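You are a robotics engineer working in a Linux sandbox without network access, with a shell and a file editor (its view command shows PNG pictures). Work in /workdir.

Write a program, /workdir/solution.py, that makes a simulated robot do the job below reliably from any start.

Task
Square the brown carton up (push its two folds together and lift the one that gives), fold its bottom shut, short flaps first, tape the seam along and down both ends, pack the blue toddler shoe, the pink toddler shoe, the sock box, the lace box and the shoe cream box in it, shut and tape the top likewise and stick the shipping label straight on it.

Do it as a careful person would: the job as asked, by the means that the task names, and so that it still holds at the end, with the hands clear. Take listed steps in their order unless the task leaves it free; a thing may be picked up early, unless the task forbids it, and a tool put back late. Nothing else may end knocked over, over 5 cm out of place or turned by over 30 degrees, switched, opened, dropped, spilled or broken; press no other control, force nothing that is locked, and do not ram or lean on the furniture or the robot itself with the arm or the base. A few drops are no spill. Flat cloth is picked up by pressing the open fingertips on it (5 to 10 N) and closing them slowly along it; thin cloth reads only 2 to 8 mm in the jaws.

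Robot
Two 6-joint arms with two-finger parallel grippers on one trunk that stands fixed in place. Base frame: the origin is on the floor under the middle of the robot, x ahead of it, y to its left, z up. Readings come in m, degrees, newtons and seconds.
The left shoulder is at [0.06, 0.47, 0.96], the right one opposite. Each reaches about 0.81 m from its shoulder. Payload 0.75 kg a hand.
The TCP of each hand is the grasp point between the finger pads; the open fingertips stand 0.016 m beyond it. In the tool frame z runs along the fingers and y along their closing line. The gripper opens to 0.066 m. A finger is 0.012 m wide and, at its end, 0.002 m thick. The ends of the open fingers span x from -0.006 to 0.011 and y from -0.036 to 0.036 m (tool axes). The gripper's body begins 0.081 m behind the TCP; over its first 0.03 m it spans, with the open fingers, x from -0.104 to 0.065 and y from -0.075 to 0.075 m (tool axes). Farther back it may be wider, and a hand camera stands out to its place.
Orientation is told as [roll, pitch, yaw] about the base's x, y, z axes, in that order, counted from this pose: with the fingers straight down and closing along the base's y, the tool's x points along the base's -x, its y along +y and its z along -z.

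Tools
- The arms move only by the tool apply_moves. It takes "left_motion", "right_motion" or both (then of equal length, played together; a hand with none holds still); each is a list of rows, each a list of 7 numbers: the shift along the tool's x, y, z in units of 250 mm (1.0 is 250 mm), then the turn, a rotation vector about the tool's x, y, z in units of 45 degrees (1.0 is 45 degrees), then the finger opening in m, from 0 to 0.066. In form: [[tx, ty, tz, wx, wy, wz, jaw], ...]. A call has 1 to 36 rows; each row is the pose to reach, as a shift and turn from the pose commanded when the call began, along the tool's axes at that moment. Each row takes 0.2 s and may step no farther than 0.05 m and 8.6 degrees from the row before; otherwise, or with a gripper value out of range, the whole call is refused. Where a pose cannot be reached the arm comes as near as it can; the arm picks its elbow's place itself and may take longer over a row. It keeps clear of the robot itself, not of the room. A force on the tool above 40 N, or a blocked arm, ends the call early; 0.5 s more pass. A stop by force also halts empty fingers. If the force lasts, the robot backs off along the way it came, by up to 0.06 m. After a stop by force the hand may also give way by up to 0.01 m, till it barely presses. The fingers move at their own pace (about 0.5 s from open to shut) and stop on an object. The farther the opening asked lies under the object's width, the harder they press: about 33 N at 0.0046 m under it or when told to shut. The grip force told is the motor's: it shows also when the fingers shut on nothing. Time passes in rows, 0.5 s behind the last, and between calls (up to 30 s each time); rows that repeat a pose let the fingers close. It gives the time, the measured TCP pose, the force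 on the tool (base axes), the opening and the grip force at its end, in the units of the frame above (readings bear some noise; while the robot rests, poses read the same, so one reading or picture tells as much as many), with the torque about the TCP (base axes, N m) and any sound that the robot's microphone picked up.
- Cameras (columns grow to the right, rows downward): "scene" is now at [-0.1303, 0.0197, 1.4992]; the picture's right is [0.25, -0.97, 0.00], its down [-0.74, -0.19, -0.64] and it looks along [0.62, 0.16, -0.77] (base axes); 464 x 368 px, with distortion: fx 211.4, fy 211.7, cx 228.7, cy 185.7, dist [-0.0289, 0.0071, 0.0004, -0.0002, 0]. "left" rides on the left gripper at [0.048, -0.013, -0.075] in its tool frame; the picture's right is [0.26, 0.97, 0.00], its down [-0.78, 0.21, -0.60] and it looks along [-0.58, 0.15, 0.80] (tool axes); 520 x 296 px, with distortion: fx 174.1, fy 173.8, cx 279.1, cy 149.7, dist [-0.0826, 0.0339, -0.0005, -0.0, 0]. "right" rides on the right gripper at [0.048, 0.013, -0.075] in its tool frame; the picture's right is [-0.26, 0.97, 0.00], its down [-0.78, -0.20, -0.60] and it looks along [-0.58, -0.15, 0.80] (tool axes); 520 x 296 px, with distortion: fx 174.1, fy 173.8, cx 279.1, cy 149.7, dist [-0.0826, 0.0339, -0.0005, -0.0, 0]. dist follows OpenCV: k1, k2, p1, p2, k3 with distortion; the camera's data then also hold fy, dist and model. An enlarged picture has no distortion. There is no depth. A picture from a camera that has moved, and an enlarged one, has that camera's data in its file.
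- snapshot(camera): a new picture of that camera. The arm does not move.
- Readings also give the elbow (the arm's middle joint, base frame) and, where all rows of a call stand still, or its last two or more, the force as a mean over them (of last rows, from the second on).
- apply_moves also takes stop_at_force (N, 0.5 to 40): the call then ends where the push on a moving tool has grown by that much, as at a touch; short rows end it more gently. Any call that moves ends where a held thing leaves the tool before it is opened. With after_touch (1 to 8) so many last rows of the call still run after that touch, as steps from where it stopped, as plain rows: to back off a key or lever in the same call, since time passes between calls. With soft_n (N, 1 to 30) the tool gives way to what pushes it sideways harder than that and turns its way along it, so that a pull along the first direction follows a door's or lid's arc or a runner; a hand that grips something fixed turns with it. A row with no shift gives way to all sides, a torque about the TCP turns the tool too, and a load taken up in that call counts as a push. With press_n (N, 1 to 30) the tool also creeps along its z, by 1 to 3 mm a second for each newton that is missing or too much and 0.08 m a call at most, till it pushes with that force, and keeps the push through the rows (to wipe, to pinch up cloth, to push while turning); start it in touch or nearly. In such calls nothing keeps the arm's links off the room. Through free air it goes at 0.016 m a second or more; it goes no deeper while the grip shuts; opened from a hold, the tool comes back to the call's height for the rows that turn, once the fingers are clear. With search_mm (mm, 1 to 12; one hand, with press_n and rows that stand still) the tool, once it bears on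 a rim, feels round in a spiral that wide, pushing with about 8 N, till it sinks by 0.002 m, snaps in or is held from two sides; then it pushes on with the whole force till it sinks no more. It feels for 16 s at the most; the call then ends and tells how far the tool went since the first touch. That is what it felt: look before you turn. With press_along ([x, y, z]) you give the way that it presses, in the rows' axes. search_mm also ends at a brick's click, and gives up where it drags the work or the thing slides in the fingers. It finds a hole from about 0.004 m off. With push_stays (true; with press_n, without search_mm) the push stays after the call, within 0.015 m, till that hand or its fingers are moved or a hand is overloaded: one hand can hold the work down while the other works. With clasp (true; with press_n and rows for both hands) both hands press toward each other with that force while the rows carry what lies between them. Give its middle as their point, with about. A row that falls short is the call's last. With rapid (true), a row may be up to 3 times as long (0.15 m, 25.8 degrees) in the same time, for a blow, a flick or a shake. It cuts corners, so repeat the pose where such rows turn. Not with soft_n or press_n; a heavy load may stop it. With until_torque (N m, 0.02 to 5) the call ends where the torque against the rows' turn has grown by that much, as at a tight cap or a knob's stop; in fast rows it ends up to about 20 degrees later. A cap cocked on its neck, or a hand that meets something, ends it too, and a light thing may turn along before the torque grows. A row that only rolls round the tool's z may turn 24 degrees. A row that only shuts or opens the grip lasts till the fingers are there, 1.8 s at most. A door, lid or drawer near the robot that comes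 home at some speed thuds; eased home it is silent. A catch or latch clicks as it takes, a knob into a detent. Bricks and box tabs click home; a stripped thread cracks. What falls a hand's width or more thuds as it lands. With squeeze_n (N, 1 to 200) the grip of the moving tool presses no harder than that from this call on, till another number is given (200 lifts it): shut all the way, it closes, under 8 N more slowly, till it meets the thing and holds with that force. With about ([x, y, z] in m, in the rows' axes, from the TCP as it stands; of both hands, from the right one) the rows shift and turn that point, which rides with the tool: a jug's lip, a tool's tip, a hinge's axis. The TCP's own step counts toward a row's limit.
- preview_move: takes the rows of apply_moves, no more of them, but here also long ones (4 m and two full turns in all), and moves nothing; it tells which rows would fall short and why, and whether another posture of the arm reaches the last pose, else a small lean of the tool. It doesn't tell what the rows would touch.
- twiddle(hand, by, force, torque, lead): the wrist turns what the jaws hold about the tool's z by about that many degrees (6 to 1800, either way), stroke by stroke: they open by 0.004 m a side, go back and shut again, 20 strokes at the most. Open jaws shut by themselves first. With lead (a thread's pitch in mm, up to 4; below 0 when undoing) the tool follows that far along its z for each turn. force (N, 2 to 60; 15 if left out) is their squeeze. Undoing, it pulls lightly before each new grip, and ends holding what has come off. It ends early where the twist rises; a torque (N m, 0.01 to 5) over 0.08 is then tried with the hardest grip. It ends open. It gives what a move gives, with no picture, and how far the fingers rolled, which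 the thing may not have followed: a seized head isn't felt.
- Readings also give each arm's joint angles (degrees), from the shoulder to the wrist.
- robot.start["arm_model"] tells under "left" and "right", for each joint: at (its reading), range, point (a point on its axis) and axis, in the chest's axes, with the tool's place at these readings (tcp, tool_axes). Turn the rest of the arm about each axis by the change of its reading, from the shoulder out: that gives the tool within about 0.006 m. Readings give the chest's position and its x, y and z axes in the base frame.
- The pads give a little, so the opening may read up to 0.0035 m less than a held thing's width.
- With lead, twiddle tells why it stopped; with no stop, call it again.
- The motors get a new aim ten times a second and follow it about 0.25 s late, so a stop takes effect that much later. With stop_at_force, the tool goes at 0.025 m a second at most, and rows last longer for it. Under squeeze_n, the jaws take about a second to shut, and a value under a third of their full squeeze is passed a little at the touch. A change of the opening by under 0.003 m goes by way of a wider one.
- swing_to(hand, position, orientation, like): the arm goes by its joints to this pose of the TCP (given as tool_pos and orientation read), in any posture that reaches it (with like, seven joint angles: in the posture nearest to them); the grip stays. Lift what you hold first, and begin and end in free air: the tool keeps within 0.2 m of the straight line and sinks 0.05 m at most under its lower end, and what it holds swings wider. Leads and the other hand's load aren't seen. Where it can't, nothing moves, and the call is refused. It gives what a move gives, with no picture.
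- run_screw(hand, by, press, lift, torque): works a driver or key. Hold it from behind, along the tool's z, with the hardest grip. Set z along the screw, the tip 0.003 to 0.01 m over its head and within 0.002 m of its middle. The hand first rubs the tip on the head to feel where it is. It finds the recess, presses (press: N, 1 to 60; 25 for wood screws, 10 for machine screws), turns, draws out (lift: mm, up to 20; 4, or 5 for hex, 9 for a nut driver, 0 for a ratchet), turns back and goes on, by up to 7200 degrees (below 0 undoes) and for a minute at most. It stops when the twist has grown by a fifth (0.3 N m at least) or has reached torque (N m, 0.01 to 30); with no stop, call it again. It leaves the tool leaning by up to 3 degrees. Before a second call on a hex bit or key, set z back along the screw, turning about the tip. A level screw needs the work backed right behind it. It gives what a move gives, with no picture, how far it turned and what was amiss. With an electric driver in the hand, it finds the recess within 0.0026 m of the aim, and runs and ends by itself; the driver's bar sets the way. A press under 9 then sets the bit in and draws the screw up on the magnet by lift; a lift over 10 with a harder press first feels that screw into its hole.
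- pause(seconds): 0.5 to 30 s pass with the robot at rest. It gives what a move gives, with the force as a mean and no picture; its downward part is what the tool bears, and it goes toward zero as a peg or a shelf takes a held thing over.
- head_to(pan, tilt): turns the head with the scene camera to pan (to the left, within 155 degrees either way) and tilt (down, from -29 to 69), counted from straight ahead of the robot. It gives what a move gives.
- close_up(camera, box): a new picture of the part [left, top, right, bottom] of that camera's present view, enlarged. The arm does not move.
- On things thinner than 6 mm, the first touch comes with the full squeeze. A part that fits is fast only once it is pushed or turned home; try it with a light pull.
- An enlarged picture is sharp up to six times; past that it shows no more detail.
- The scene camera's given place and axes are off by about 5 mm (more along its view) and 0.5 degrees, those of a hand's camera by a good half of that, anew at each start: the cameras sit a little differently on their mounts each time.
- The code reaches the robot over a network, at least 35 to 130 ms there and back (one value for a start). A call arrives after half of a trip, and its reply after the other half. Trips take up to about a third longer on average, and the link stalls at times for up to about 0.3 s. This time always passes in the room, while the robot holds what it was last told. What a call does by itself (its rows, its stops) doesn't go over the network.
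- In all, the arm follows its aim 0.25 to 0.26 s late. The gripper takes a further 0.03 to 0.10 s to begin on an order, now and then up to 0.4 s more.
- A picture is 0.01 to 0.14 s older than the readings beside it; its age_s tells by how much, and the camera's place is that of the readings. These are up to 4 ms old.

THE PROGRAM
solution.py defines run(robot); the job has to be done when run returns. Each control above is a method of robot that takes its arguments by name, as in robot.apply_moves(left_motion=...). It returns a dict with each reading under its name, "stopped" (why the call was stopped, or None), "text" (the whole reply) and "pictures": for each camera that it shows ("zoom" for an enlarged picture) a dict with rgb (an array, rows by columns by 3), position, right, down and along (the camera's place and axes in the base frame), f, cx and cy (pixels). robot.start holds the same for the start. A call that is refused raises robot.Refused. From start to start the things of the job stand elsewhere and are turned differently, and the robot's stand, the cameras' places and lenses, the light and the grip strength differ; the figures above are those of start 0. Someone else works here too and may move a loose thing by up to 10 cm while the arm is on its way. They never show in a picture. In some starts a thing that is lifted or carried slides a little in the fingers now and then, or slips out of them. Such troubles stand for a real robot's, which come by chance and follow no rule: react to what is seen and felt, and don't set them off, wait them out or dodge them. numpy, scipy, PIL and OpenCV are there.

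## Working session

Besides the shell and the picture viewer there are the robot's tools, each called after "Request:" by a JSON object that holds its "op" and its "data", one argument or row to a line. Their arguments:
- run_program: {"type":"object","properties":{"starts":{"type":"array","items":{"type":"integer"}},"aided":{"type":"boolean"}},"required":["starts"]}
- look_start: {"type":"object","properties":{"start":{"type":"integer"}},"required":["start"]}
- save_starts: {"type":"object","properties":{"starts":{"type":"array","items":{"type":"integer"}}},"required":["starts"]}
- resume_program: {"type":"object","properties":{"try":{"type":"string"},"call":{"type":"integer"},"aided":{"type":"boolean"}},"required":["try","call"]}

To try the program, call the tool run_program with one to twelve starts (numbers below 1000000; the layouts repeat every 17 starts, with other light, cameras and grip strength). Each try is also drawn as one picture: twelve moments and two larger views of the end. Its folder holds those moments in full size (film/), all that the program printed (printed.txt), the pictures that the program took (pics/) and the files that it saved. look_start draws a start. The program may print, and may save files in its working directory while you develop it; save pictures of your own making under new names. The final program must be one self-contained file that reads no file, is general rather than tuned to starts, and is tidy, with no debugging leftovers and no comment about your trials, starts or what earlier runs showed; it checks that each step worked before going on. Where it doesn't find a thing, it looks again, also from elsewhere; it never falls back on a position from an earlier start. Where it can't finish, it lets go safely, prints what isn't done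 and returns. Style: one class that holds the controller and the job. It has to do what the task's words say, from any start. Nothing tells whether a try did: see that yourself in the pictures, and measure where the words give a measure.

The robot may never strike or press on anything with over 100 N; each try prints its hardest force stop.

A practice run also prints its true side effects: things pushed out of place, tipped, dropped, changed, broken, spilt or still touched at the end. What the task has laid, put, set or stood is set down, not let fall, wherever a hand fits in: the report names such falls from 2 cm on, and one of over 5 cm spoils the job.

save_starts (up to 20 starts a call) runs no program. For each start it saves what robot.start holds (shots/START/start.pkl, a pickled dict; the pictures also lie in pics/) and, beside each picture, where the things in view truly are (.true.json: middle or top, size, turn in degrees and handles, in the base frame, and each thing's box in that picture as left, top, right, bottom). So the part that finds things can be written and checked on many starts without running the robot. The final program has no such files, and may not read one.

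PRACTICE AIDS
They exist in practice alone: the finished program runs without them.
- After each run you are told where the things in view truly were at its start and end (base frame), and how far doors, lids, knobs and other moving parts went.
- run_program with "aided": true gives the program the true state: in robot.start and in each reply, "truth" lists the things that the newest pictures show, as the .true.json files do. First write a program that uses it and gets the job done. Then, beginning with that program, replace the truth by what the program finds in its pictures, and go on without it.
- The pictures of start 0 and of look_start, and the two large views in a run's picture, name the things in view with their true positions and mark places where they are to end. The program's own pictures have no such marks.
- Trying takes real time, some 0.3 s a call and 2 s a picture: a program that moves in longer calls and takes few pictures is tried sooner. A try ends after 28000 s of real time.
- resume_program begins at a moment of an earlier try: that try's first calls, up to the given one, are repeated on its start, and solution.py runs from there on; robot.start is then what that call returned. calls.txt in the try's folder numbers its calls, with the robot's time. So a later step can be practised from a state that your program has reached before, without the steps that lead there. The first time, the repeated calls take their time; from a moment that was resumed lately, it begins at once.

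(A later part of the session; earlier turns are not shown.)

```bash
cd /workdir; wc base.py dev.py; cat build.py; cat sol_all.py; nproc; sed -n 1,420p base.py
```

```text
  1685  10752  88060 base.py
   330   1322  20927 dev.py
  2015  12074 108987 total
# base.py -> final.py (notes stripped)
import re
t=''.join(l for l in open('base.py') if not re.match(r'\s*self\.note',l))
open('final.py','w').write(t); compile(t,'final','exec')
print(len(t.split('\n')),'lines; longest',max(map(len,t.split('\n'))))
import sys
sys.path.insert(0,'/workdir')
from dev import *
def run(robot): job(robot,retry=True)
2
import re
from collections import namedtuple
from contextlib import suppress
from itertools import permutations, product

import cv2
import numpy as np
from scipy.optimize import least_squares, minimize
from scipy.spatial.transform import Rotation as Rot

X, Y, Z = np.eye(3)
DOWN = np.diag([-1.0, 1.0, -1.0])
HANDS = ("left", "right")
SIDE = {"left": 1, "right": -1}
LIMITS = np.array([[-175, 175], [-104, 70], [2, 178], [-175, 175], [-105, 126], [-175, 175.0]])
STIFFNESS = np.array([72, 300, 250, 70, 110, 20.0])
FRICTION = np.array([0.27, 0.52, 0.52, 0.22, 0.15, 0.38])
SAG = np.array([0, 2.2, 1.8, 5.7, 4.8, 0])
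FINGERTIP = np.array([0.0025, 0, 0.016])
TABLE = 0.74
DECK = 0.183, 0.835  # front edge and height of the robot's own deck
SHOULDER = {hand: np.array([0.06, 0.47 * g, 0.96]) for hand, g in SIDE.items()}
# Points on the open hand in tool axes: fingers, rail, hand camera, the housing opposite and the wrist.
HAND = np.array([[x, s * y, z] for s in (1, -1) for x, y, z in (
    (-6, 35, 16), (11, 35, 16), (-13, 42, -6), (15, 42, -6), (-20, 49, -28), (19, 49, -28), (-26, 56, -50), (22, 56, -50),
    (30, 75, -72), (0, 75, -72), (-30, 75, -72), (30, 25, -72), (-30, 25, -72), (60, 22, -64), (60, 22, -85),
    (-105, 22, -90), (35, 30, -150), (35, 30, -200))]) / 1000

# Where a hand is to be, how wide its jaws are, and the force with which it pushes there.
Pose = namedtuple("Pose", "p axes jaw push twist", defaults=(None, 0 * X, 0 * X))
# A thing's reference point and axes.
Place = namedtuple("Place", "p axes")
# A picture with its camera's place, axes, focal length and centre, and the kind of each pixel.
View = namedtuple("View", "rgb p axes f centre kinds", defaults=(None,))


def vec(*a):
    return np.array(a, float)


def unit(v):
    return np.asarray(v, float) / np.linalg.norm(v)


def turn(axis, degrees):
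    return cv2.Rodrigues(unit(axis) * np.radians(degrees))[0]


def angle_between(a, b):
    return np.degrees(np.arccos(np.clip(((a * b).sum() - 1) / 2, -1, 1)))


def cs(degrees):
    return np.cos(np.radians(degrees)), np.sin(np.radians(degrees))


def frame(along, closing):
    """Tool axes with the fingers along one direction, closing as nearly as can be along another."""
    z = unit(along)
    y = unit(closing - z * (closing @ z))
    return np.column_stack([np.cross(y, z), y, z])


def aimed(heading, pitch):
    """Tool axes with the fingers pointing to a heading and down by a pitch, closing level."""
    return turn(Z, heading) @ turn(Y, pitch - 90) @ DOWN


def tip(point, axes, jaw=None, push=0 * X):
    """The tool pose that puts the fingertips' middle at a point."""
    return Pose(point - 0.016 * axes[:, 2], axes, jaw, push)


def within(place, *point):
    return place.p + place.axes @ point


def forward(hand, q):
    """Tool place, tool axes and each joint's (point, axis) at these joint angles."""
    g = SIDE[hand]
    p, axes, joints = SHOULDER[hand], np.eye(3), []
    links = (0 * X, vec(0.06, 0, 0.3), 0.2 * X, 0.1 * X, 0.1 * X, 0.1 * X)
    for a, axis, link in zip(q - vec(0, 0, 90, 0, 0, 0), (-g * Z, Y, Y, -g * X, Y, -g * X), links):
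        joints.append((p, axes @ axis))
        axes = axes @ turn(axis, a)
        p = p + axes @ link
    return p, axes @ turn(Y, -90) @ DOWN, joints


def inverse(hand, p, axes):
    """The two wrist postures that reach a tool pose; none if it is too far."""
    g = SIDE[hand]
    w = p - 0.2 * axes[:, 2] - SHOULDER[hand]
    d = np.linalg.norm(w)
    if not 0.05 < d < 0.604:
        return []
    waist = np.degrees(np.arctan2(w[1], w[0]))
    upper = np.degrees(np.arccos(w[2] / d) - np.arccos((0.0036 + d * d) / (0.6119 * d)))
    fore = upper + 90 - np.degrees(np.arccos((0.1836 - d * d) / 0.18356))
    wrist = (turn(Z, waist) @ turn(Y, fore)).T @ axes @ DOWN @ turn(Y, 90)
    pitch = np.degrees(np.arccos(np.clip(wrist[0, 0], -1, 1)))
    return [vec(-g * waist, upper - 11.31, fore + 101.31 - upper,
                -g * np.degrees(np.arctan2(s * wrist[1, 0], -s * wrist[2, 0])), s * pitch,
                -g * np.degrees(np.arctan2(s * wrist[0, 1], s * wrist[0, 2]))) for s in (1, -1)]


def margin(q):
    return min((q - LIMITS[:, 0]).min(), (LIMITS[:, 1] - q).min())


def nearest(hand, p, axes, q):
    """The posture for a tool pose that follows on from q, or None."""
    return min(inverse(hand, p, axes), key=lambda s: np.abs(s - q).sum(), default=None)


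def eased(hand, pose, pivot=0.016 * Z):
    """The pose, leaned toward the shoulder about a point of the tool as far as its reach asks for."""
    shoulder, point = SHOULDER[hand], pose.p + pose.axes @ pivot
    for _ in range(60):
        wrist = pose.p - 0.2 * pose.axes[:, 2]
        if np.linalg.norm(wrist - shoulder) < 0.595 and inverse(hand, pose.p, pose.axes)[0][1] < 64:
            break
        axes = turn(np.cross(wrist - point, shoulder - point), 0.5) @ pose.axes
        pose = pose._replace(p=point - axes @ pivot, axes=axes)
    return pose


def reaching(hand, pose, bend=0):
    """The least twisted posture for a pose, with the wrist bent down (1) or up (-1) if asked; or None."""
    postures = [q for q in inverse(hand, pose.p, pose.axes) if margin(q) > 3 and q[4] * bend >= 0]
    return min(postures, key=lambda q: abs(q[3]) + 0.3 * abs(q[5]), default=None)


def lowest(hand, q):
    p, axes, _ = forward(hand, q)
    return p[2] + (HAND @ axes[2]).min()


def arched(hand, start, end):
    """Nine postures from start to end, with the shoulder raised where the hand would sag."""
    way = np.linspace(start, end, 9)
    for q, height in zip(way[1:-1], np.linspace(lowest(hand, start), lowest(hand, end), 9)[1:]):
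        while lowest(hand, q) < height and q[1] > -90:
            q[1] -= 1
    return way


def rows_needed(hand, start, end):
    """How many rows an even turn of the joints from one posture to another takes."""
    pieces = 1 + int(np.abs(end - start).max() / 15)
    tools = [forward(hand, q) for q in np.linspace(start, end, pieces + 1)]
    return int(np.ceil(pieces * max(max(1, np.linalg.norm(b[0] - a[0]) / 0.032, angle_between(a[1], b[1]) / 5.6)
                                    for a, b in zip(tools, tools[1:]))))


def between(a, b, t):
    """The pose a share t of the straight way from a to b."""
    return Pose(a.p + t * (b.p - a.p), a.axes @ (Rot.from_matrix(a.axes.T @ b.axes) ** t).as_matrix(),
                a.jaw if b.jaw is None else b.jaw, a.push + t * (b.push - a.push), a.twist + t * (b.twist - a.twist))


def lag(hand, q, sense, pose):
    """How far the soft joints, rubbing in this sense, stay behind their orders under this pose's push."""
    p, axes, joints = forward(hand, q)
    lever = vec(*[np.cross(p - 0.12 * axes[:, 2] - point, axis)[2] for point, axis in joints])
    torque = vec(*[axis @ (np.cross(p - point, pose.push) + pose.twist) for point, axis in joints])
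    return sense * FRICTION - SAG * lever + np.degrees(torque / STIFFNESS)


def as_view(picture):
    axes = Rot.from_matrix(np.column_stack([picture[k] for k in ("right", "down", "along")])).as_matrix()
    return View(picture["rgb"], vec(*picture["position"]), axes, picture["f"], vec(picture["cx"], picture["cy"]))


def project(view, points):
    local = (points - view.p) @ view.axes
    return view.centre + view.f * local[..., :2] / local[..., 2:]


def at_height(view, pixels, z):
    """Where the rays through these pixels reach a height."""
    rays = np.insert((pixels - view.centre) / view.f, 2, 1, axis=-1) @ view.axes.T
    return view.p + rays * (z - view.p[2]) / rays[..., 2:]


def remounted(view, error):
    """The view of a camera that sits off by this shift (mm) and turn (degrees)."""
    return view._replace(p=view.p + view.axes @ error[:3] / 1000,
                         axes=view.axes @ Rot.from_rotvec(error[3:], degrees=True).as_matrix())


def opened(mask, size):
    """A mask without the parts that are thinner than size."""
    return cv2.morphologyEx(mask.astype(np.uint8), cv2.MORPH_OPEN, np.ones((size, size))) > 0


def blobs(mask):
    """The pixels of each connected part of a mask, the largest first."""
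    count, labels = cv2.connectedComponents(mask.astype(np.uint8))
    order = 1 + np.argsort(-np.bincount(labels.ravel(), minlength=count)[1:])
    return [np.argwhere(labels == i)[:, ::-1] for i in order[:12]]


# Kinds of pixel: ranges of hue, saturation and brightness against the bench. Later ones go first.
KINDS = {
    "hidden": (0, 0, 0, 0, 0, 0), "other": (0, 360, 0, 1, 0, 2), "bench": (0, 360, 0, 0.2, 0.55, 2), "white": (0, 360, 0, 0.2, 1.12, 2),
    "dark": (0, 360, 0, 1, 0, 0.55), "violet": (200, 360, 0.15, 1, 0.25, 2), "blue": (185, 215, 0.15, 0.6, 0.85, 2),
    "pink": (335, 380, 0.15, 0.5, 0.8, 2), "brown": (22, 46, 0.16, 1, 0.2, 2), "tape": (24, 42, 0.54, 1, 0.2, 2),
    "red": (350, 371, 0.48, 1, 0.3, 2), "orange": (11, 25, 0.5, 1, 0.4, 2), "yellow": (44, 68, 0.3, 1, 0.5, 2),
    "green": (110, 157, 0.3, 1, 0.25, 2)}
# A convex piece of a thing: the kinds of pixel that speak for it, those that say nothing, and its weight.
Part = namedtuple("Part", "corners fitting neutral weight", defaults=("dark", 1))


def kinds(rgb, bench):
    relative = cv2.GaussianBlur(np.minimum(rgb / bench, 253 / bench.max()).astype(np.float32), None, 0.6)
    hue, saturation, value = cv2.split(cv2.cvtColor(relative, cv2.COLOR_RGB2HSV))
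    value = np.maximum(value, (rgb / bench).mean(axis=2))
    found = np.zeros(hue.shape, np.uint8)
    for i, (h0, h1, s0, s1, v0, v1) in enumerate(KINDS.values()):
        found[((hue - h0) % 360 <= h1 - h0) & (saturation >= s0) & (saturation <= s1) & (value >= v0) & (value <= v1)] = i
    return found


def arm_pieces(hand, q):
    """Convex pieces of a forearm and of the body of its hand."""
    p, axes, pivots = forward(hand, q)
    spans = (([-0.035, 0.03], [-0.075, 0.075], [-0.092, -0.072]), ([-0.105, 0], [-0.022, 0.022], [-0.135, -0.09]),
             ([-0.035, 0.035], [-0.03, 0.03], [-0.22, -0.07]))
    return [p + block(*s) @ axes.T for s in spans] + [np.vstack([pivots[i][0] + block(*[[-0.025, 0.025]] * 3) for i in (2, 4)])]


def finger_pieces(hand, q, jaw):
    p, axes, _ = forward(hand, q)
    finger = np.vstack([HAND[:8] - 0.033 * Y, HAND[:8] * (1, 0, 1)]) + jaw / 2 * Y
    return [p + finger * (1, side, 1) @ axes.T for side in (1, -1)]


def uncovered(view, pieces):
    """The pixels of a view that the robot's deck and these pieces leave free."""
    points = at_height(view, np.indices(view.rgb.shape[1::-1]).T, DECK[1])
    free = ((points[..., 0] > DECK[0]) | ((points - view.p) @ view.axes[:, 2] < 0)).astype(np.uint8, order="C")
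    for piece in pieces:
        cv2.fillConvexPoly(free, cv2.convexHull(project(view, piece).clip(-3e4, 3e4).astype(np.int32)), 0)
    return free > 0


def sorted_out(view, bench, shown):
    """The view with the kinds of its shown pixels, judged against the bench as this very picture shows it."""
    pale = view.rgb[among("bench white")[kinds(view.rgb, bench)] & shown]
    own = np.median(pale, axis=0) if len(pale) > 20000 else bench
    return view._replace(kinds=shown * kinds(view.rgb, own * np.sqrt(bench.sum() / own.sum())))


def among(names):
    return np.array([kind in names for kind in KINDS])


def block(xs, ys, zs):
    return np.array(list(product(xs, ys, zs)), float)


def drum(x, y, rx, ry, zs):
    return np.array([(x + rx * c, y + ry * s, z) for c, s in map(cs, range(0, 360, 20)) for z in zs])


def tally(view, parts, place):
    """For each part, drawn over the ones before it, how many pixels of each kind it covers."""
    outlines = [project(view, place.p + part.corners @ place.axes.T) for part in parts]
    every, size = np.vstack(outlines), view.kinds.shape[::-1]
    low = np.clip(every.min(axis=0), 0, np.subtract(size, 1)).astype(int)
    high = np.clip(every.max(axis=0) + 2, low + 1, size).astype(int)
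    seen = view.kinds[low[1]:high[1], low[0]:high[0]]
    drawn = np.zeros(seen.shape, np.uint8)
    for i, outline in enumerate(outlines):
        cv2.fillConvexPoly(drawn, cv2.convexHull((16 * (outline - low)).clip(-1e5, 1e5).astype(np.int32)), i + 1, shift=4)
    return cv2.calcHist([drawn, seen.copy()], [0, 1], None, [len(parts), len(KINDS)], [1, len(parts) + 1, 0, len(KINDS)])


def worth(parts):
    return np.array([p.weight * (2.0 * among(p.fitting) + (among(p.neutral + " hidden") & ~among(p.fitting)) - 1) for p in parts])


def fit(view, model, guesses, doubt=0):
    """The numbers for which model(numbers), parts and their place, fits best; a step of 1 is a small change."""
    values = worth(model(guesses[0])[0])

    def score(x):
        return (tally(view, *model(x)) * values).sum() - np.sum(doubt * x * x)

    def climb(x):
        for step in (8, 3):
            x = minimize(lambda x: -score(x), x, method="Nelder-Mead", options=dict(
                initial_simplex=x + step * np.eye(len(x) + 1, len(x)), xatol=0.2, fatol=50, maxfev=120 * len(x))).x
        return x

    return max(map(climb, sorted(guesses, key=score)[-4:]), key=score)


def likeness(view, parts, place):
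    """Of the weighted pixels that the parts cover, the shares that speak for them and against them."""
    counts, values = tally(view, parts, place), worth(parts)
    whole = 1 + counts.sum(axis=1) @ [part.weight for part in parts]
    return (counts * values.clip(0)).sum() / whole, (counts * (-values).clip(0)).sum() / whole


def nudged(place, x):
    """A place shifted on the bench by x[0], x[1] millimetres and turned by x[2] half degrees."""
    return Place(place.p + vec(x[0], x[1], 0) / 1000, turn(Z, x[2] / 2) @ place.axes)


def shoe(colour):
    sole = np.vstack([drum(-0.05, 0, 0.029, 0.02, [0]), drum(0.026, 0, 0.048, 0.029, [0.002])])
    welt, collar = sole * (0.95, 0.85, 1) + 0.023 * Z, drum(-0.046, 0, 0.028, 0.015, [0.076, 0.079])
    vamp = np.vstack([drum(-0.016, 0, 0.002, 0.007, [0.073]), drum(0.047, 0, 0.02, 0.012, [0.037])])
    return Thing(colour, [
        Part(np.vstack([drum(0, 0, 0.105, 0.05, [0]), drum(-0.04, 0, 0.055, 0.035, [0.09])]), "bench white", "brown", 0.5),
        Part(sole, "dark violet red", "brown"),
        Part(np.vstack([sole + 0.008 * Z, sole + 0.023 * Z]), "white bench", "blue", 0.5),
        Part(np.vstack([welt, vamp]), "dark violet", "white blue"),
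        Part(np.vstack([welt[:18], collar]), "dark violet", "white blue pink"),
        Part(collar, colour, "white bench violet", 5),
        Part(drum(-0.046, 0, 0.019, 0.008, [0.079]), "white", "bench " + colour, 1.5)],
        [block([-0.08, 0.08], [-0.03, 0.03], [0, 0.04]), block([-0.08, 0.025], [-0.02, 0.02], [0, 0.083])])


def packet(colour, length, width, height):
    body = block([-length / 2, length / 2], [-width / 2, width / 2], [0, height])
    return Thing(colour, [Part(body, colour, "dark brown tape red other white"),
                          Part(body[1::2] * (0.8, 0.8, 1), colour, " ".join(KINDS))], [body], least=0.08)


def carton(legs, rack, flaps):
    """A carton racked off square by some degrees, its upper flaps folded by these angles, its lower ones open or shut."""
    across, along = turn(Z, rack) @ X * (0.085 + 0.0035 * cs(rack)[0]), (0.1255 + 0.003 * cs(rack)[0]) * Y
    corners = [along - across, along + across, across - along, -across - along]
    pieces = [[corner - depth * Z for corner in corners for depth in (0.001, 0.196 if legs else 0.114)]]
    for a, b, angle, hinge in zip(corners, corners[1:] + corners[:1], flaps, (-0.005, -0.001) * 2):
        flap = turn(a - b, -angle) @ Z * 0.084
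        pieces.append([end + hinge * Z + out for end in (a, b) for out in (0, flap)])
    return [Part(np.array(piece), "brown tape", "dark violet orange other yellow") for piece in pieces]


def drooping(slope, droop):
    """The label, held at a slope by its near end and drooping by some degrees more at its far end."""
    slopes = slope + droop * vec(0.15, 0.7, 0.95, 1)
    line = np.cumsum([-0.057 * X] + [turn(Y, a) @ X * 0.0285 for a in slopes], axis=0)
    return [LABEL[0]._replace(corners=np.array([p + y * Y for p in ends for y in (-0.038, 0.038)]))
            for ends in zip(line, line[1:])]


def lying(fold, rack):
    """The place of a carton that lies on a long wall, bottom to the robot, from that of its left fold."""
    c, s = cs(rack)
    return Place(within(fold, -0.0573, 0.085 * s - 0.127, 0.002 + 0.0865 * c), fold.axes @ turn(Y, -90))


def gap(points, place, body):
    """How far the nearest of some points keeps off a block that stands at a place."""
    local = (points - place.p) @ place.axes
    return np.maximum(body[0] - local, local - body[-1]).max(axis=-1).min(axis=-1)


def footprint(place, body, rim=0):
    spans = [np.linspace(body[0, i] - rim, body[-1, i] + rim, 9) for i in (0, 1)]
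    return place.p + block(*spans, [0]) @ place.axes.T


# What to look for: a telling colour, the parts, the blocks that it fills, the height of its place, the width of a
# close-up, the area where it can be, how far it can be turned and its least likeness. A good's x runs along its length.
Thing = namedtuple("Thing", "colour parts bodies height field area turned least",
                   defaults=((), TABLE, 0.3, ((0.15, -0.75), (0.72, 0.3)), 180, 0.45))
GOODS = {"blue shoe": shoe("blue"), "pink shoe": shoe("pink"), "sock box": packet("orange", 0.08, 0.048, 0.032),
         "lace box": packet("yellow", 0.07, 0.04, 0.024), "shoe cream box": packet("green", 0.06, 0.042, 0.034)}
FLAT = [Part(block([-0.139, 0.139], [-0.422, 0], [0.004, 0.011]), "brown", "dark violet other yellow")]
LABEL = [Part(block([-0.057, 0.057], [-0.038, 0.038], [0]), "white", "bench", 3)]
FEEDER = [Part(block([-0.05, 0.1], [-0.08, 0.08], [-0.075, 0]), "bench white", "brown", 0.5),
          Part(block([-0.033, 0.085], [-0.06, 0.06], [-0.075, 0]), "dark violet", "")] + LABEL
GUN = [Part(np.vstack([drum(0.141, -0.05, 0.012, 0.012, [-0.024, 0.024]), block([0.082], [0.036], [-0.024, 0.024])]),
            "tape", "dark brown violet bench", 0),
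       Part(drum(0.035, 0.011, 0.054, 0.054, [-0.024, 0.024]), "tape yellow", "dark brown red orange violet other white"),
       Part(drum(0.035, 0.011, 0.037, 0.037, [0.026]), "red pink", "dark orange violet other"),
       Part(block([-0.153, -0.033], [-0.03, -0.006], [-0.016, 0.016]), "red pink", "dark orange violet")]
GUN_PLATE = vec((-45, 31, 28), (-45, -24, 28), (68, -24, 28), (150, 47, 28), (142, 56, 28)) / 1000
OVERTURNED_GUN = [part._replace(corners=part.corners * (1, -1, 1)) for part in GUN]
OVERTURNED_GUN.append(Part(GUN_PLATE, "bench white", "dark violet blue other", 0.5))
THINGS = {**GOODS,
          "flat carton": Thing("brown", FLAT, field=0.7, area=((0.2, -0.2), (0.65, 0.55)), turned=60),
          "open carton": Thing("brown", [], [block([-0.09, 0.09], [-0.13, 0.13], [-1, 0.085])]),
          **{name: Thing("red", parts, height=0.769, field=0.45, area=((0.15, 0.1), (0.75, 0.85)))
             for name, parts in (("tape gun", GUN), ("overturned gun", OVERTURNED_GUN))},
          "label": Thing("white", FEEDER, height=0.815, area=((0.45, 0.1), (0.9, 0.6)), turned=70)}
# Where the carton stands while its bottom is taped, while it is packed, while its top is taped and at the end.
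UPENDED = Place(vec(0.35, 0.085, 0.938), turn(Z, -44))
PACKING = Place(vec(0.355, 0.02, 0.855), turn(Z, -31))
CLOSING = Place(vec(0.367, 0.093, 0.855), turn(Z, -26))
LABELLING = Place(vec(0.365, -0.01, 0.855), turn(Z, -25))
SHOE_GRIP = vec(-0.02, 0, 0.018)
# The tape gun's axes run to its nose, toward its roll and out of the side that lies up.
GUN_GRIP = vec(-0.05, -0.018, -0.012)
GUN_ROLLER = vec(0.141, -0.05, 0)
GUN_SLANT = turn(Y, -41) @ turn(Z, 180) @ DOWN
GUN_WEIGHT = 3.5 * Z
# The way from beside the far end of the carton round the right hand to its near end, as gun_at takes it.
GUN_ROUND = [(y, z, lean, (0, 0), -0.08, 0, 2) for y, z, lean in ((0.2, 0.05, 10), (0.08, 0.07, -15), (-0.11, 0.07, -15))]
GUN_ROUND.append((-0.115, 0.045, -12))


def intrusion(name, place, rooms):
    """How far a good at a place reaches into any of some blocks at their places."""
    points = np.vstack([footprint(place, body) + body[-1, 2] * Z for body in GOODS[name].bodies])
    return -min(gap(points, *room) for room in rooms)


def clearance(points, name, places):
    """How far points keep off the deck and off all things at these places but one."""
    deck = np.maximum(points[..., 0] - DECK[0], points[..., 2] - DECK[1]).min(axis=-1) - 0.012
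    return np.min([deck] + [gap(points, places[other], body) for other in places.keys() - {name}
                            for body in THINGS[other].bodies], axis=0)
```

```bash
cd /workdir; sed -n 420,880p base.py
```

```text
def bench_colour(view):
    u, v = project(view, block(np.arange(0.3, 0.6, 0.01), np.arange(-0.25, 0.55, 0.01), [TABLE])).astype(int).T
    colours = view.rgb[v, u] + 1.0
    return np.median(colours[colours[:, 2] >= np.percentile(colours[:, 2], 60)], axis=0)


def follow(view, parts, place):
    """The place near a known one where the parts fit best."""
    return nudged(place, fit(view, lambda x: (parts, nudged(place, x)), [np.zeros(3)]))


def search(view, thing, area):
    """The best place for a thing, tried about the pixels of its colour within an area of the bench; or None."""
    mark = [part for part in thing.parts if thing.colour in part.fitting][0].corners.mean(axis=0)
    points = at_height(view, np.argwhere(among(thing.colour)[view.kinds])[:, ::-1], thing.height + mark[2])
    points = points[((points[:, :2] > area[0]) & (points[:, :2] < area[1])).all(axis=1)]
    if len(points) < 8:
        return None
    chance, origin = np.random.default_rng(0), Place(thing.height * Z, np.eye(3))
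    guesses = [np.r_[1000 * (point - turn(Z, yaw) @ mark)[:2] + chance.normal(0, 10, 2), 2 * yaw]
               for point, yaw in zip(chance.choice(points, 2500), thing.turned * chance.uniform(-1, 1, 2500))]
    return nudged(origin, fit(view, lambda x: (thing.parts, nudged(origin, x)), guesses))


def convincing(view, parts, place, least=0.08):
    agreeing, against = likeness(view, parts, place)
    return agreeing > least and against < 0.6 * agreeing


def redness(view, box, points):
    """How much redder some points on the carton's middle plane look than the board to both sides of them."""
    tint = cv2.GaussianBlur(np.log(view.rgb + 8.0) @ (1, -0.75, -0.25), None, 2.5)
    pixels = project(view, box.p + np.array([points + x * X for x in (0, -0.052, 0.052)]) @ box.axes.T)
    middle, *sides = cv2.remap(tint, pixels.astype(np.float32), None, cv2.INTER_LINEAR)
    return middle - np.percentile(sides, 60)


def bearing(v):
    return np.degrees(np.arctan2(v[1], v[0]))


def heading(place):
    return bearing(place.axes[:, 0])


def close(a, b, distance, degrees):
    """Whether two places lie within a distance, with their lengths in line within some degrees."""
    return np.linalg.norm(a.p - b.p) < distance and abs((heading(a) - heading(b) + 90) % 180 - 90) < degrees


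def partway(a, b, t):
    return Place(*between(Pose(*a), Pose(*b), t)[:2])


def together(steps):
    """Each hand's way, from a list of the poses of both."""
    return {h: [step[h] for step in steps] for h in steps[0]}


def demand(condition, complaint):
    if not condition:
        raise RuntimeError(complaint)


class Packer:
    def __init__(self, robot):
        self.robot = robot
        self.reading = robot.start
        self.offset = {h: np.zeros(6) for h in HANDS}
        self.mount = np.zeros(6)
        self.scene = as_view(robot.start["pictures"]["scene"])
        self.sent = {h: self.as_read(h) for h in HANDS}
        self.aim = {h: Pose(*self.measured(h), 0.066) for h in HANDS}
        self.sense = {h: np.zeros(6) for h in HANDS}
        self.drift = {h: np.zeros(6) for h in HANDS}
        self.astray = set(HANDS)
        self.bench = self.box = self.flaps = self.held = self.gun_spot = self.gun_home = None
        self.load, self.brought = None, set()
        self.heard = ""
        self.floor, self.off_middle, self.tries = dict.fromkeys(HANDS, 0), 0, 0
        self.gaping = self.carrying = self.strip_laid = False
        self.places = {}

    # ---- arms ----

    def call(self, name, **arguments):
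        reply = getattr(self.robot, name)(**arguments)
        if "left_tool_pos" in reply:
            self.reading = reply
        self.heard += str(reply.get("heard", ""))
        return reply

    def as_read(self, hand):
        axes = Rot.from_euler("xyz", self.reading[hand + "_orientation"], degrees=True).as_matrix()
        return np.array(self.reading[hand + "_tool_pos"]), axes @ DOWN

    def joints(self, hand):
        return np.delete(self.reading[hand + "_joint angles"], 2) + self.offset[hand]

    def measured(self, hand):
        return forward(hand, self.joints(hand))[:2]

    def tip_of(self, hand):
        return within(Place(*self.measured(hand)), 0, 0, 0.016)

    def width(self, hand):
        return self.reading[hand + "_gripper_width"]

    def order(self, hand, q, sense, pose):
        """The tool pose to ask for so that the joints truly come to rest at q."""
        return forward(hand, q - self.offset[hand] - self.drift[hand] + lag(hand, q, sense, pose))[:2]

    def settle(self, *hands):
        """Let hands that touch nothing come to rest, and learn how far off their aim they do."""
        self.call("pause", seconds=0.6)
        for h in hands:
            miss = self.joints(h) - self.posture(h)
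            if np.abs(miss).max() < 5:
                self.drift[h] = self.drift[h] + 0.7 * miss

    def realign(self, hand):
        """Give an arm its order outright; at first and after a motion was cut short, that is only roughly known."""
        self.drift[hand] = np.zeros(6)
        p, axes = self.order(hand, self.posture(hand), self.sense[hand], self.aim[hand])
        with suppress(self.robot.Refused):
            self.call("swing_to", hand=hand, position=p.tolist(), like=self.reading[hand + "_joint angles"],
                      orientation=Rot.from_matrix(axes @ DOWN).as_euler("xyz", degrees=True).tolist())
            self.sent[hand] = p, axes
            self.astray.remove(hand)

    def posture(self, hand):
        """The joint angles that the hand is aimed at."""
        q = nearest(hand, *self.aim[hand][:2], self.joints(hand))
        return self.joints(hand) if q is None else q

    def swing(self, bend=0, **poses):
        """Take hands by their joints to poses in free air."""
        poses = {h: eased(h, pose) for h, pose in poses.items()}
        ends = {h: reaching(h, pose, bend) for h, pose in poses.items()}
        demand(all(q is not None for q in ends.values()), "a place is out of the arm's reach")
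        for _ in range(3):
            reason = self.play({h: [(between(self.aim[h], pose, i / 8), q)
                                    for i, q in enumerate(arched(h, self.posture(h), ends[h]))] for h, pose in poses.items()})
            if not reason or self.reading["stopped"]:
                break
        demand(not reason, reason)
        for hand in sorted(self.astray & poses.keys()):
            self.realign(hand)
        self.settle(*poses)

    def move(self, left=None, right=None, step=0.025, spin=5.5, hold=0, **options):
        """Take one or both hands along straight lines through their poses."""
        corners = {h: w if isinstance(w, list) else [w] for h, w in zip(HANDS, (left, right)) if w is not None}
        ways = {h: [(self.aim[h], self.posture(h))] for h in corners}
        for i in range(max(map(len, corners.values()))):
            legs = {h: (ways[h][-1][0], w[min(i, len(w) - 1)]) for h, w in corners.items()}
            count = max(max(np.linalg.norm(b.p - a.p) / step, angle_between(a.axes, b.axes) / spin,
                            np.linalg.norm(b.push - a.push) / 3) for a, b in legs.values())
            for h, (a, b) in legs.items():
                for t in np.linspace(0, 1, int(count) + 2)[1:]:
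                    pose = eased(h, between(a, b, t))
                    q = nearest(h, pose.p, pose.axes, ways[h][-1][1])
                    demand(q is not None and margin(q) > 3, f"the {h} arm cannot follow its way")
                    ways[h].append((pose, q))
        reason = self.play({h: way + way[-1:] * hold for h, way in ways.items()}, **options)
        demand(not reason or "stop_at_force" in options, reason)

    def play(self, ways, **options):
        """Run through lists of (pose, joint angles) together, in rows that are short enough."""
        sense = dict(self.sense)
        orders = {h: [(way[0][0], self.order(h, way[0][1], sense[h], way[0][0]), sense[h])] for h, way in ways.items()}
        if all(np.abs(self.row(h, *orders[h][0][:2])[:6]).max() < 0.008 for h in ways):
            orders = {h: [] for h in ways}
        for i in range(1, len(next(iter(ways.values())))):
            count = max(rows_needed(h, way[i - 1][1], way[i][1]) for h, way in ways.items())
            for h, way in ways.items():
                (a, qa), (b, qb) = way[i - 1:i + 1]
                for t in np.arange(1, count + 1) / count:
                    pose, sense[h] = between(a, b, t), np.clip(sense[h] + (qb - qa) / count / 0.15, -1, 1)
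                    orders[h].append((pose, self.order(h, qa + t * (qb - qa), sense[h], pose), sense[h]))
        return self.send(orders, **options)

    def row(self, hand, pose, order):
        p, axes = self.sent[hand]
        turned = Rot.from_matrix(axes.T @ order[1]).as_rotvec(degrees=True)
        return np.r_[axes.T @ (order[0] - p) / 0.25, turned / 45, pose.jaw].tolist()

    def send(self, orders, **options):
        """Give the arms their orders, passing over slight shortfalls; tell why the motion was cut short, if it was."""
        while any(orders.values()):
            rows = {h + "_motion": [self.row(h, *o[:2]) for o in orders[h][:36]] for h in orders}
            reply = self.call("apply_moves", **rows, **options)
            if reply["stopped"]:
                for h in HANDS:
                    self.aim[h], self.sent[h] = Pose(*self.measured(h), self.aim[h].jaw), self.as_read(h)
                self.astray.update(HANDS)
                return reply["stopped"]
            short = {key.split()[0]: text for key, text in reply.items() if "out of reach" in key}
            done = min((int(re.search(r"\d+", text)[0]) for text in short.values()), default=36)
            for h in orders:
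                (self.aim[h], self.sent[h], self.sense[h]), orders[h] = orders[h][:done][-1], orders[h][done:]
            for h in short:
                self.astray.add(h)
                self.sent[h] = self.order(h, self.joints(h), self.sense[h], self.aim[h])
                self.aim[h] = Pose(*self.measured(h), *self.aim[h][2:])
            for h, text in short.items():
                step = self.row(h, *orders[h][0][:2]) if orders[h] else np.zeros(6)
                if not re.search(r"short by 0\.00", text) or np.linalg.norm(step[:3]) > 0.19 or np.linalg.norm(step[3:6]) > 0.185:
                    return f"the {h} hand falls short in {text}"
        return None

    def grip(self, hand, jaw, **options):
        self.move(**{hand: self.aim[hand]._replace(jaw=jaw)}, **options)

    def shifted(self, hand, shift, **changes):
        return self.aim[hand]._replace(p=self.aim[hand].p + shift, **changes)

    def park(self, *hands):
        """Raise the hands out of the camera's view of the bench."""
        self.swing(**{h: Pose(vec(0.32, 0.4 * SIDE[h], 1.24), aimed(-15 * SIDE[h], 50)) for h in hands})

    # ---- camera ----

    def look(self, point, width, camera="scene"):
        """A close-up of a field that wide around a point, by the scene camera or that on a hand."""
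        def placed(picture):
            view = as_view(picture)
            if camera == "scene":
                return remounted(view, self.mount)
            (read, read_axes), (p, axes) = self.as_read(camera), self.measured(camera)
            return view._replace(p=p + axes @ read_axes.T @ (view.p - read), axes=axes @ read_axes.T @ view.axes)

        whole = self.scene if camera == "scene" else placed(self.call("snapshot", camera=camera)["pictures"][camera])
        size = vec(*whole.rgb.shape[1::-1])
        half = size / 2 * min(1, width * whole.f / ((point - whole.p) @ whole.axes[:, 2]) / (1.26 * size[1]))
        middle = np.clip(project(whole, point), half, size - half)
        box = np.r_[middle - half, middle + half].round().astype(int).tolist()
        view = placed(self.call("close_up", camera=camera, box=box)["pictures"]["zoom"])
        if self.bench is None:
            return view
        if camera == "scene":
            return sorted_out(view, self.bench, uncovered(view, [piece for h in HANDS for piece in arm_pieces(h, self.joints(h))]))
        paleness = view.rgb.min(axis=2)
        bench = np.median(view.rgb[paleness >= np.percentile(paleness, 65)], axis=0) + 1
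        return sorted_out(view, bench, uncovered(view, finger_pieces(camera, self.joints(camera), self.width(camera))))

    def fingertip(self, hand):
        """A close-up of the shut fingers and the pixel of their tip."""
        p, axes = self.measured(hand)
        view = self.look(p, 0.22)
        root, end = project(view, p + vec(0 * X, FINGERTIP * Z) @ axes.T)
        grey = cv2.medianBlur(view.rgb.max(axis=2), 3)
        near = cv2.circle(np.zeros_like(grey), end.astype(int), 90, 1, -1) > 0
        finger = blobs(opened(near & (grey <= np.percentile(grey[near], [2, 75]).mean()), 5))[0]
        reach = finger @ unit(end - root)
        last = reach > reach.max() - 12
        return view, finger[last].mean(axis=0) + (reach.max() - reach[last].mean()) * unit(end - root)

    def show_fingertips(self, hand, room):
        """Show the shut fingers to the camera over plain parts of the bench, in many postures."""
        grey = cv2.GaussianBlur(np.log(room.rgb.max(axis=2) + 5.0), None, 0.8)
        plain = (np.hypot(*np.gradient(grey)) < 0.07) & (grey > np.percentile(grey, 90) - 0.45)
        clearance = cv2.distanceTransform(plain.astype(np.uint8), cv2.DIST_L2, 3)
        chance, g, sightings = np.random.default_rng(0), SIDE[hand], []
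        low, high = vec(0.25, -0.2, 0.88, -30, 20, -50), vec(0.55, 0.42, 1.12, 150, 105, 50)
        for draw in low + (high - low) * chance.beta(0.5, 0.5, (20000, 6)):
            p, axes = draw[:3] * (1, g, 1), aimed(-g * draw[3], draw[4]) @ turn(Z, draw[5])
            u, v = project(room, p + axes @ FINGERTIP).astype(int)
            ground = at_height(room, vec(u, v), TABLE)
            if ground[0] > 0.66 or abs(ground[1]) > 0.6 or clearance[v, u] < 8 or unit(p - room.p) @ axes[:, 2] > 0.7:
                continue
            q = reaching(hand, Pose(p, axes))
            if q is None or lowest(hand, q) < 0.86 or abs(q[4]) < 15 or g * (p - 0.2 * axes[:, 2])[1] > 0.48:
                continue
            try:
                self.swing(**{hand: Pose(p, axes, 0)})
                sightings.append((hand, self.joints(hand), *self.fingertip(hand)))
            except IndexError:
                continue
            if len(sightings) == 24:
                break
        self.park(hand)
        return sightings

    def calibrate(self):
        """Find how the camera is mounted and how far each joint's reading is off."""
        self.park(*HANDS)
        self.call("head_to", pan=3, tilt=50)
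        self.scene = as_view(self.call("snapshot", camera="scene")["pictures"]["scene"])
        room = self.look(vec(0.4, 0, TABLE), 9)
        sightings = [s for hand in HANDS for s in self.show_fingertips(hand, room)]

        def unpack(x):
            return x[:6], {"left": np.r_[x[6:11], 0], "right": np.r_[x[11:16], 0]}, FINGERTIP + x[16:] / 1000

        def misses(x):
            mount, offset, fingertip = unpack(x)
            errors = [x / np.r_[5, 5, 8, [0.5] * 3, [1.5, 1, 1, 3, 3] * 2, [2] * 3]]
            for hand, q, view, pixel in sightings:
                p, axes, _ = forward(hand, q + offset[hand])
                seen = project(remounted(view, mount), p + axes @ fingertip)
                errors.append((seen - pixel) * 1000 * np.linalg.norm(p - view.p) / view.f)
            return np.concatenate(errors)

        rough = least_squares(misses, np.zeros(19), loss="soft_l1")
        self.mount, self.offset, _ = unpack(least_squares(misses, rough.x, loss="cauchy", f_scale=2).x)
        self.scene, self.bench = remounted(self.scene, self.mount), bench_colour(room)
        self.aim = {h: Pose(*self.measured(h), self.aim[h].jaw) for h in HANDS}

    # ---- finding ----

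    def outlooks(self, name):
        """Ways to look for a thing: where it was last, at its part of the bench, and from the hands above that."""
        def from_above(point, height):
            hand = HANDS[int(point[1] < 0)]
            if hand in idle:
                self.swing(**{hand: Pose(vec(point[0] - 0.1, point[1], height), aimed(0, 110), 0.066)})
                yield point, 9, hand
                self.park(hand)

        (near, right), (far, left) = THINGS[name].area
        idle = [h for h in HANDS if not self.aim[h].push.any()]
        if name in self.places:
            last = self.places[name]
            if name in GOODS and self.box and self.screened(name, last):
                yield from from_above(last.p, 1.0)
            yield last.p, THINGS[name].field + 0.2, "scene"
            self.park(*idle)
        for width in (0.8, 0.5):
            for y in np.linspace(right + width / 3, left - width / 3, int(2 * (left - right) / width) + 1):
                yield vec((near + far) / 2, y, TABLE), width, "scene"
        for y in np.clip(np.linspace(right, left, 5)[[2, 1, 3]], -0.5, 0.45):
            yield from from_above(vec(0.42, y, TABLE), 1.06)

    def screened(self, name, place):
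        """Whether the carton, standing open for packing, hides some of a good from the scene camera."""
        rays = np.linspace(footprint(place, GOODS[name].bodies[0], -0.01), self.scene.p, 50)
        return gap(np.vstack(rays), PACKING, *THINGS["open carton"].bodies) < 0

    def find(self, name):
        thing = THINGS[name]
        for point, width, camera in self.outlooks(name):
            place = search(self.look(point, width, camera), thing, thing.area)
            if place:
                middle = within(place, *thing.parts[-1].corners.mean(axis=0)) if thing.field > 0.5 else place.p
                view = self.look(middle, thing.field, camera)
                place = search(view, thing, middle[:2] + thing.field * vec([-0.3], [0.3]))
                if place and convincing(view, thing.parts, place, thing.least):
                    if camera in HANDS:
                        self.park(camera)
                    self.places[name] = place
                    return place
        raise RuntimeError(f"the {name} is nowhere to be seen")

    def find_tube(self):
        """The left fold of the lying carton, and by how much it is racked."""
        last = self.places["flat carton"]
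        view = self.look(within(last, 0, -0.17, 0.06), 0.75)

        def model(x):
            return carton(True, x[3], [0] * 4), lying(nudged(last, x), x[3])

        x = fit(view, model, [vec(0, y, 0, rack) for y in (-50, 0, 50) for rack in (-85, -60, -40, -10)])
        demand(convincing(view, *model(x)), "the carton is not where it was laid")
        self.places["flat carton"] = nudged(last, x)
        return nudged(last, x), x[3]

    def find_box(self, *foldings):
        """Look where the standing carton has got to; its upper flaps should be folded in about one of these ways."""
        last, legs = self.box, self.box.p[2] > 0.9
        view = self.look(last.p - 0.04 * Z, 0.6)

        def attempt(folded):
            def model(x):
                return carton(legs, (-2 if legs else 2) + x[3] / 2, 2 * x[4:] + folded), nudged(last, x)

            guesses = [np.r_[shift, np.zeros(5)] for shift in block(*[[-50, 0, 50]] * 3)]
            x = fit(view, model, guesses, np.r_[0, 0, 0, 1 + np.mean(folded), np.ones(4)])
            return *model(x), 2 * x[4:] + folded

        parts, place, flaps = max(map(attempt, foldings), key=lambda a: (tally(view, *a[:2]) * worth(a[0])).sum())
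        agreeing, against = likeness(view, parts, place)
        demand(agreeing > 0.4 and against < 0.15, "the carton does not stand as it should")
        self.box, self.flaps = place, flaps
        return place

    def approach(self, hand, name, go_to):
        """Bring a hand up to a thing by go_to(place), again if it has been moved meanwhile; tell where it lies."""
        unmoved = False
        for _ in range(4):
            last, thing = self.places[name], THINGS[name]
            go_to(last)
            self.settle(hand)
            view = self.look(last.p, thing.field, hand)
            place = follow(view, thing.parts, last)
            self.note_glance(name, view, place)
            if convincing(view, thing.parts, place, max(0.2, thing.least)) and close(place, last, 0.015, 9):
                return partway(last, place, 0.5)
            if unmoved:
                return last
            self.move(**{hand: self.shifted(hand, 0.1 * Z)})
            self.park(hand)
            unmoved = close(self.find(name), last, 0.01, 6)
        raise RuntimeError(f"the {name} does not stay in place")

    def draw_near(self, hand, name, top):
        """Press on a point on top of a thing that cannot be gripped where it lies, and draw it toward easy reach."""
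        def on_top(shift, force=0):
            return tip(point + shift, aimed(bearing(point - SHOULDER[hand]), 70), 0.025, -force * Z)

        place = self.places[name]
        point = within(place, *top)
        pull = 0.08 * unit(vec(0.45, 0.42 * SIDE[hand], point[2]) - point)
        self.swing(**{hand: on_top(0.12 * Z)})
        self.move(**{hand: [on_top(0.004 * Z), on_top(0 * Z, 7), on_top(pull, 7), on_top(pull), on_top(pull + 0.12 * Z)]}, step=0.01)
        self.places[name] = place._replace(p=place.p + pull)
        self.park(hand)

    # ---- goods ----

    def holding(self, name, place, hold, up=0, jaw=None):
        """The right hand's pose on a good, for a hold of (heading, pitch, roll) in the good's axes."""
        point = SHOE_GRIP if name.endswith("shoe") else vec(-0.008 * cs(hold[0])[0], 0, 0.008)
        point = point + (up + 0.025 * abs(cs(hold[2])[1])) * Z
        return tip(within(place, *point), place.axes @ turn(X, hold[2]) @ aimed(*hold[:2]), jaw)

    def tightness(self, name, place, hold, others):
        """The cost of how near the open hand comes to other things in this hold."""
        pose = self.holding(name, place, hold)
        return 2500 * max(0, 0.008 - clearance(pose.p + HAND @ pose.axes.T, name, others))

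    def awkwardness(self, name, place, hold, others):
        """How far a hold is from the one that suits packing, with a surcharge for a tight fit; inf out of reach."""
        low, high = (reaching("right", self.holding(name, place, hold, up)) for up in (0, 0.14))
        if low is None or high is None or np.abs(low - high).max() > 60 or min(margin(low), margin(high), low[4]) < 9:
            return np.inf
        return abs(hold[1] - (92 if name.endswith("shoe") else 70)) + 1.3 * abs(hold[2]) + self.tightness(name, place, hold, others)

    def best_hold(self, name, place):
        holds = product((0, 180), range(50, 125, 10), range(-30, 31, 10))
        cost, hold = min((self.awkwardness(name, place, h, self.places) + name.endswith("shoe") * h[0] / 7, h) for h in holds)
        demand(cost < np.inf, f"the {name} is out of reach")
        return cost, hold

    def find_in_reach(self, name):
        for _ in range(3):
            place = self.find(name)
            with suppress(RuntimeError):
                self.best_hold(name, place)
                break
            self.draw_near("right", name, (0.04, 0, 0.04) if name.endswith("shoe") else GOODS[name].bodies[0][-1] * Z)
        return place

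    def pick(self, name):
        def go_to(place):
            hold = self.best_hold(name, place)[1]
            self.swing(right=self.holding(name, place, hold, 0.14, 0.066))
            self.move(right=self.holding(name, place, hold, 0.085))
```

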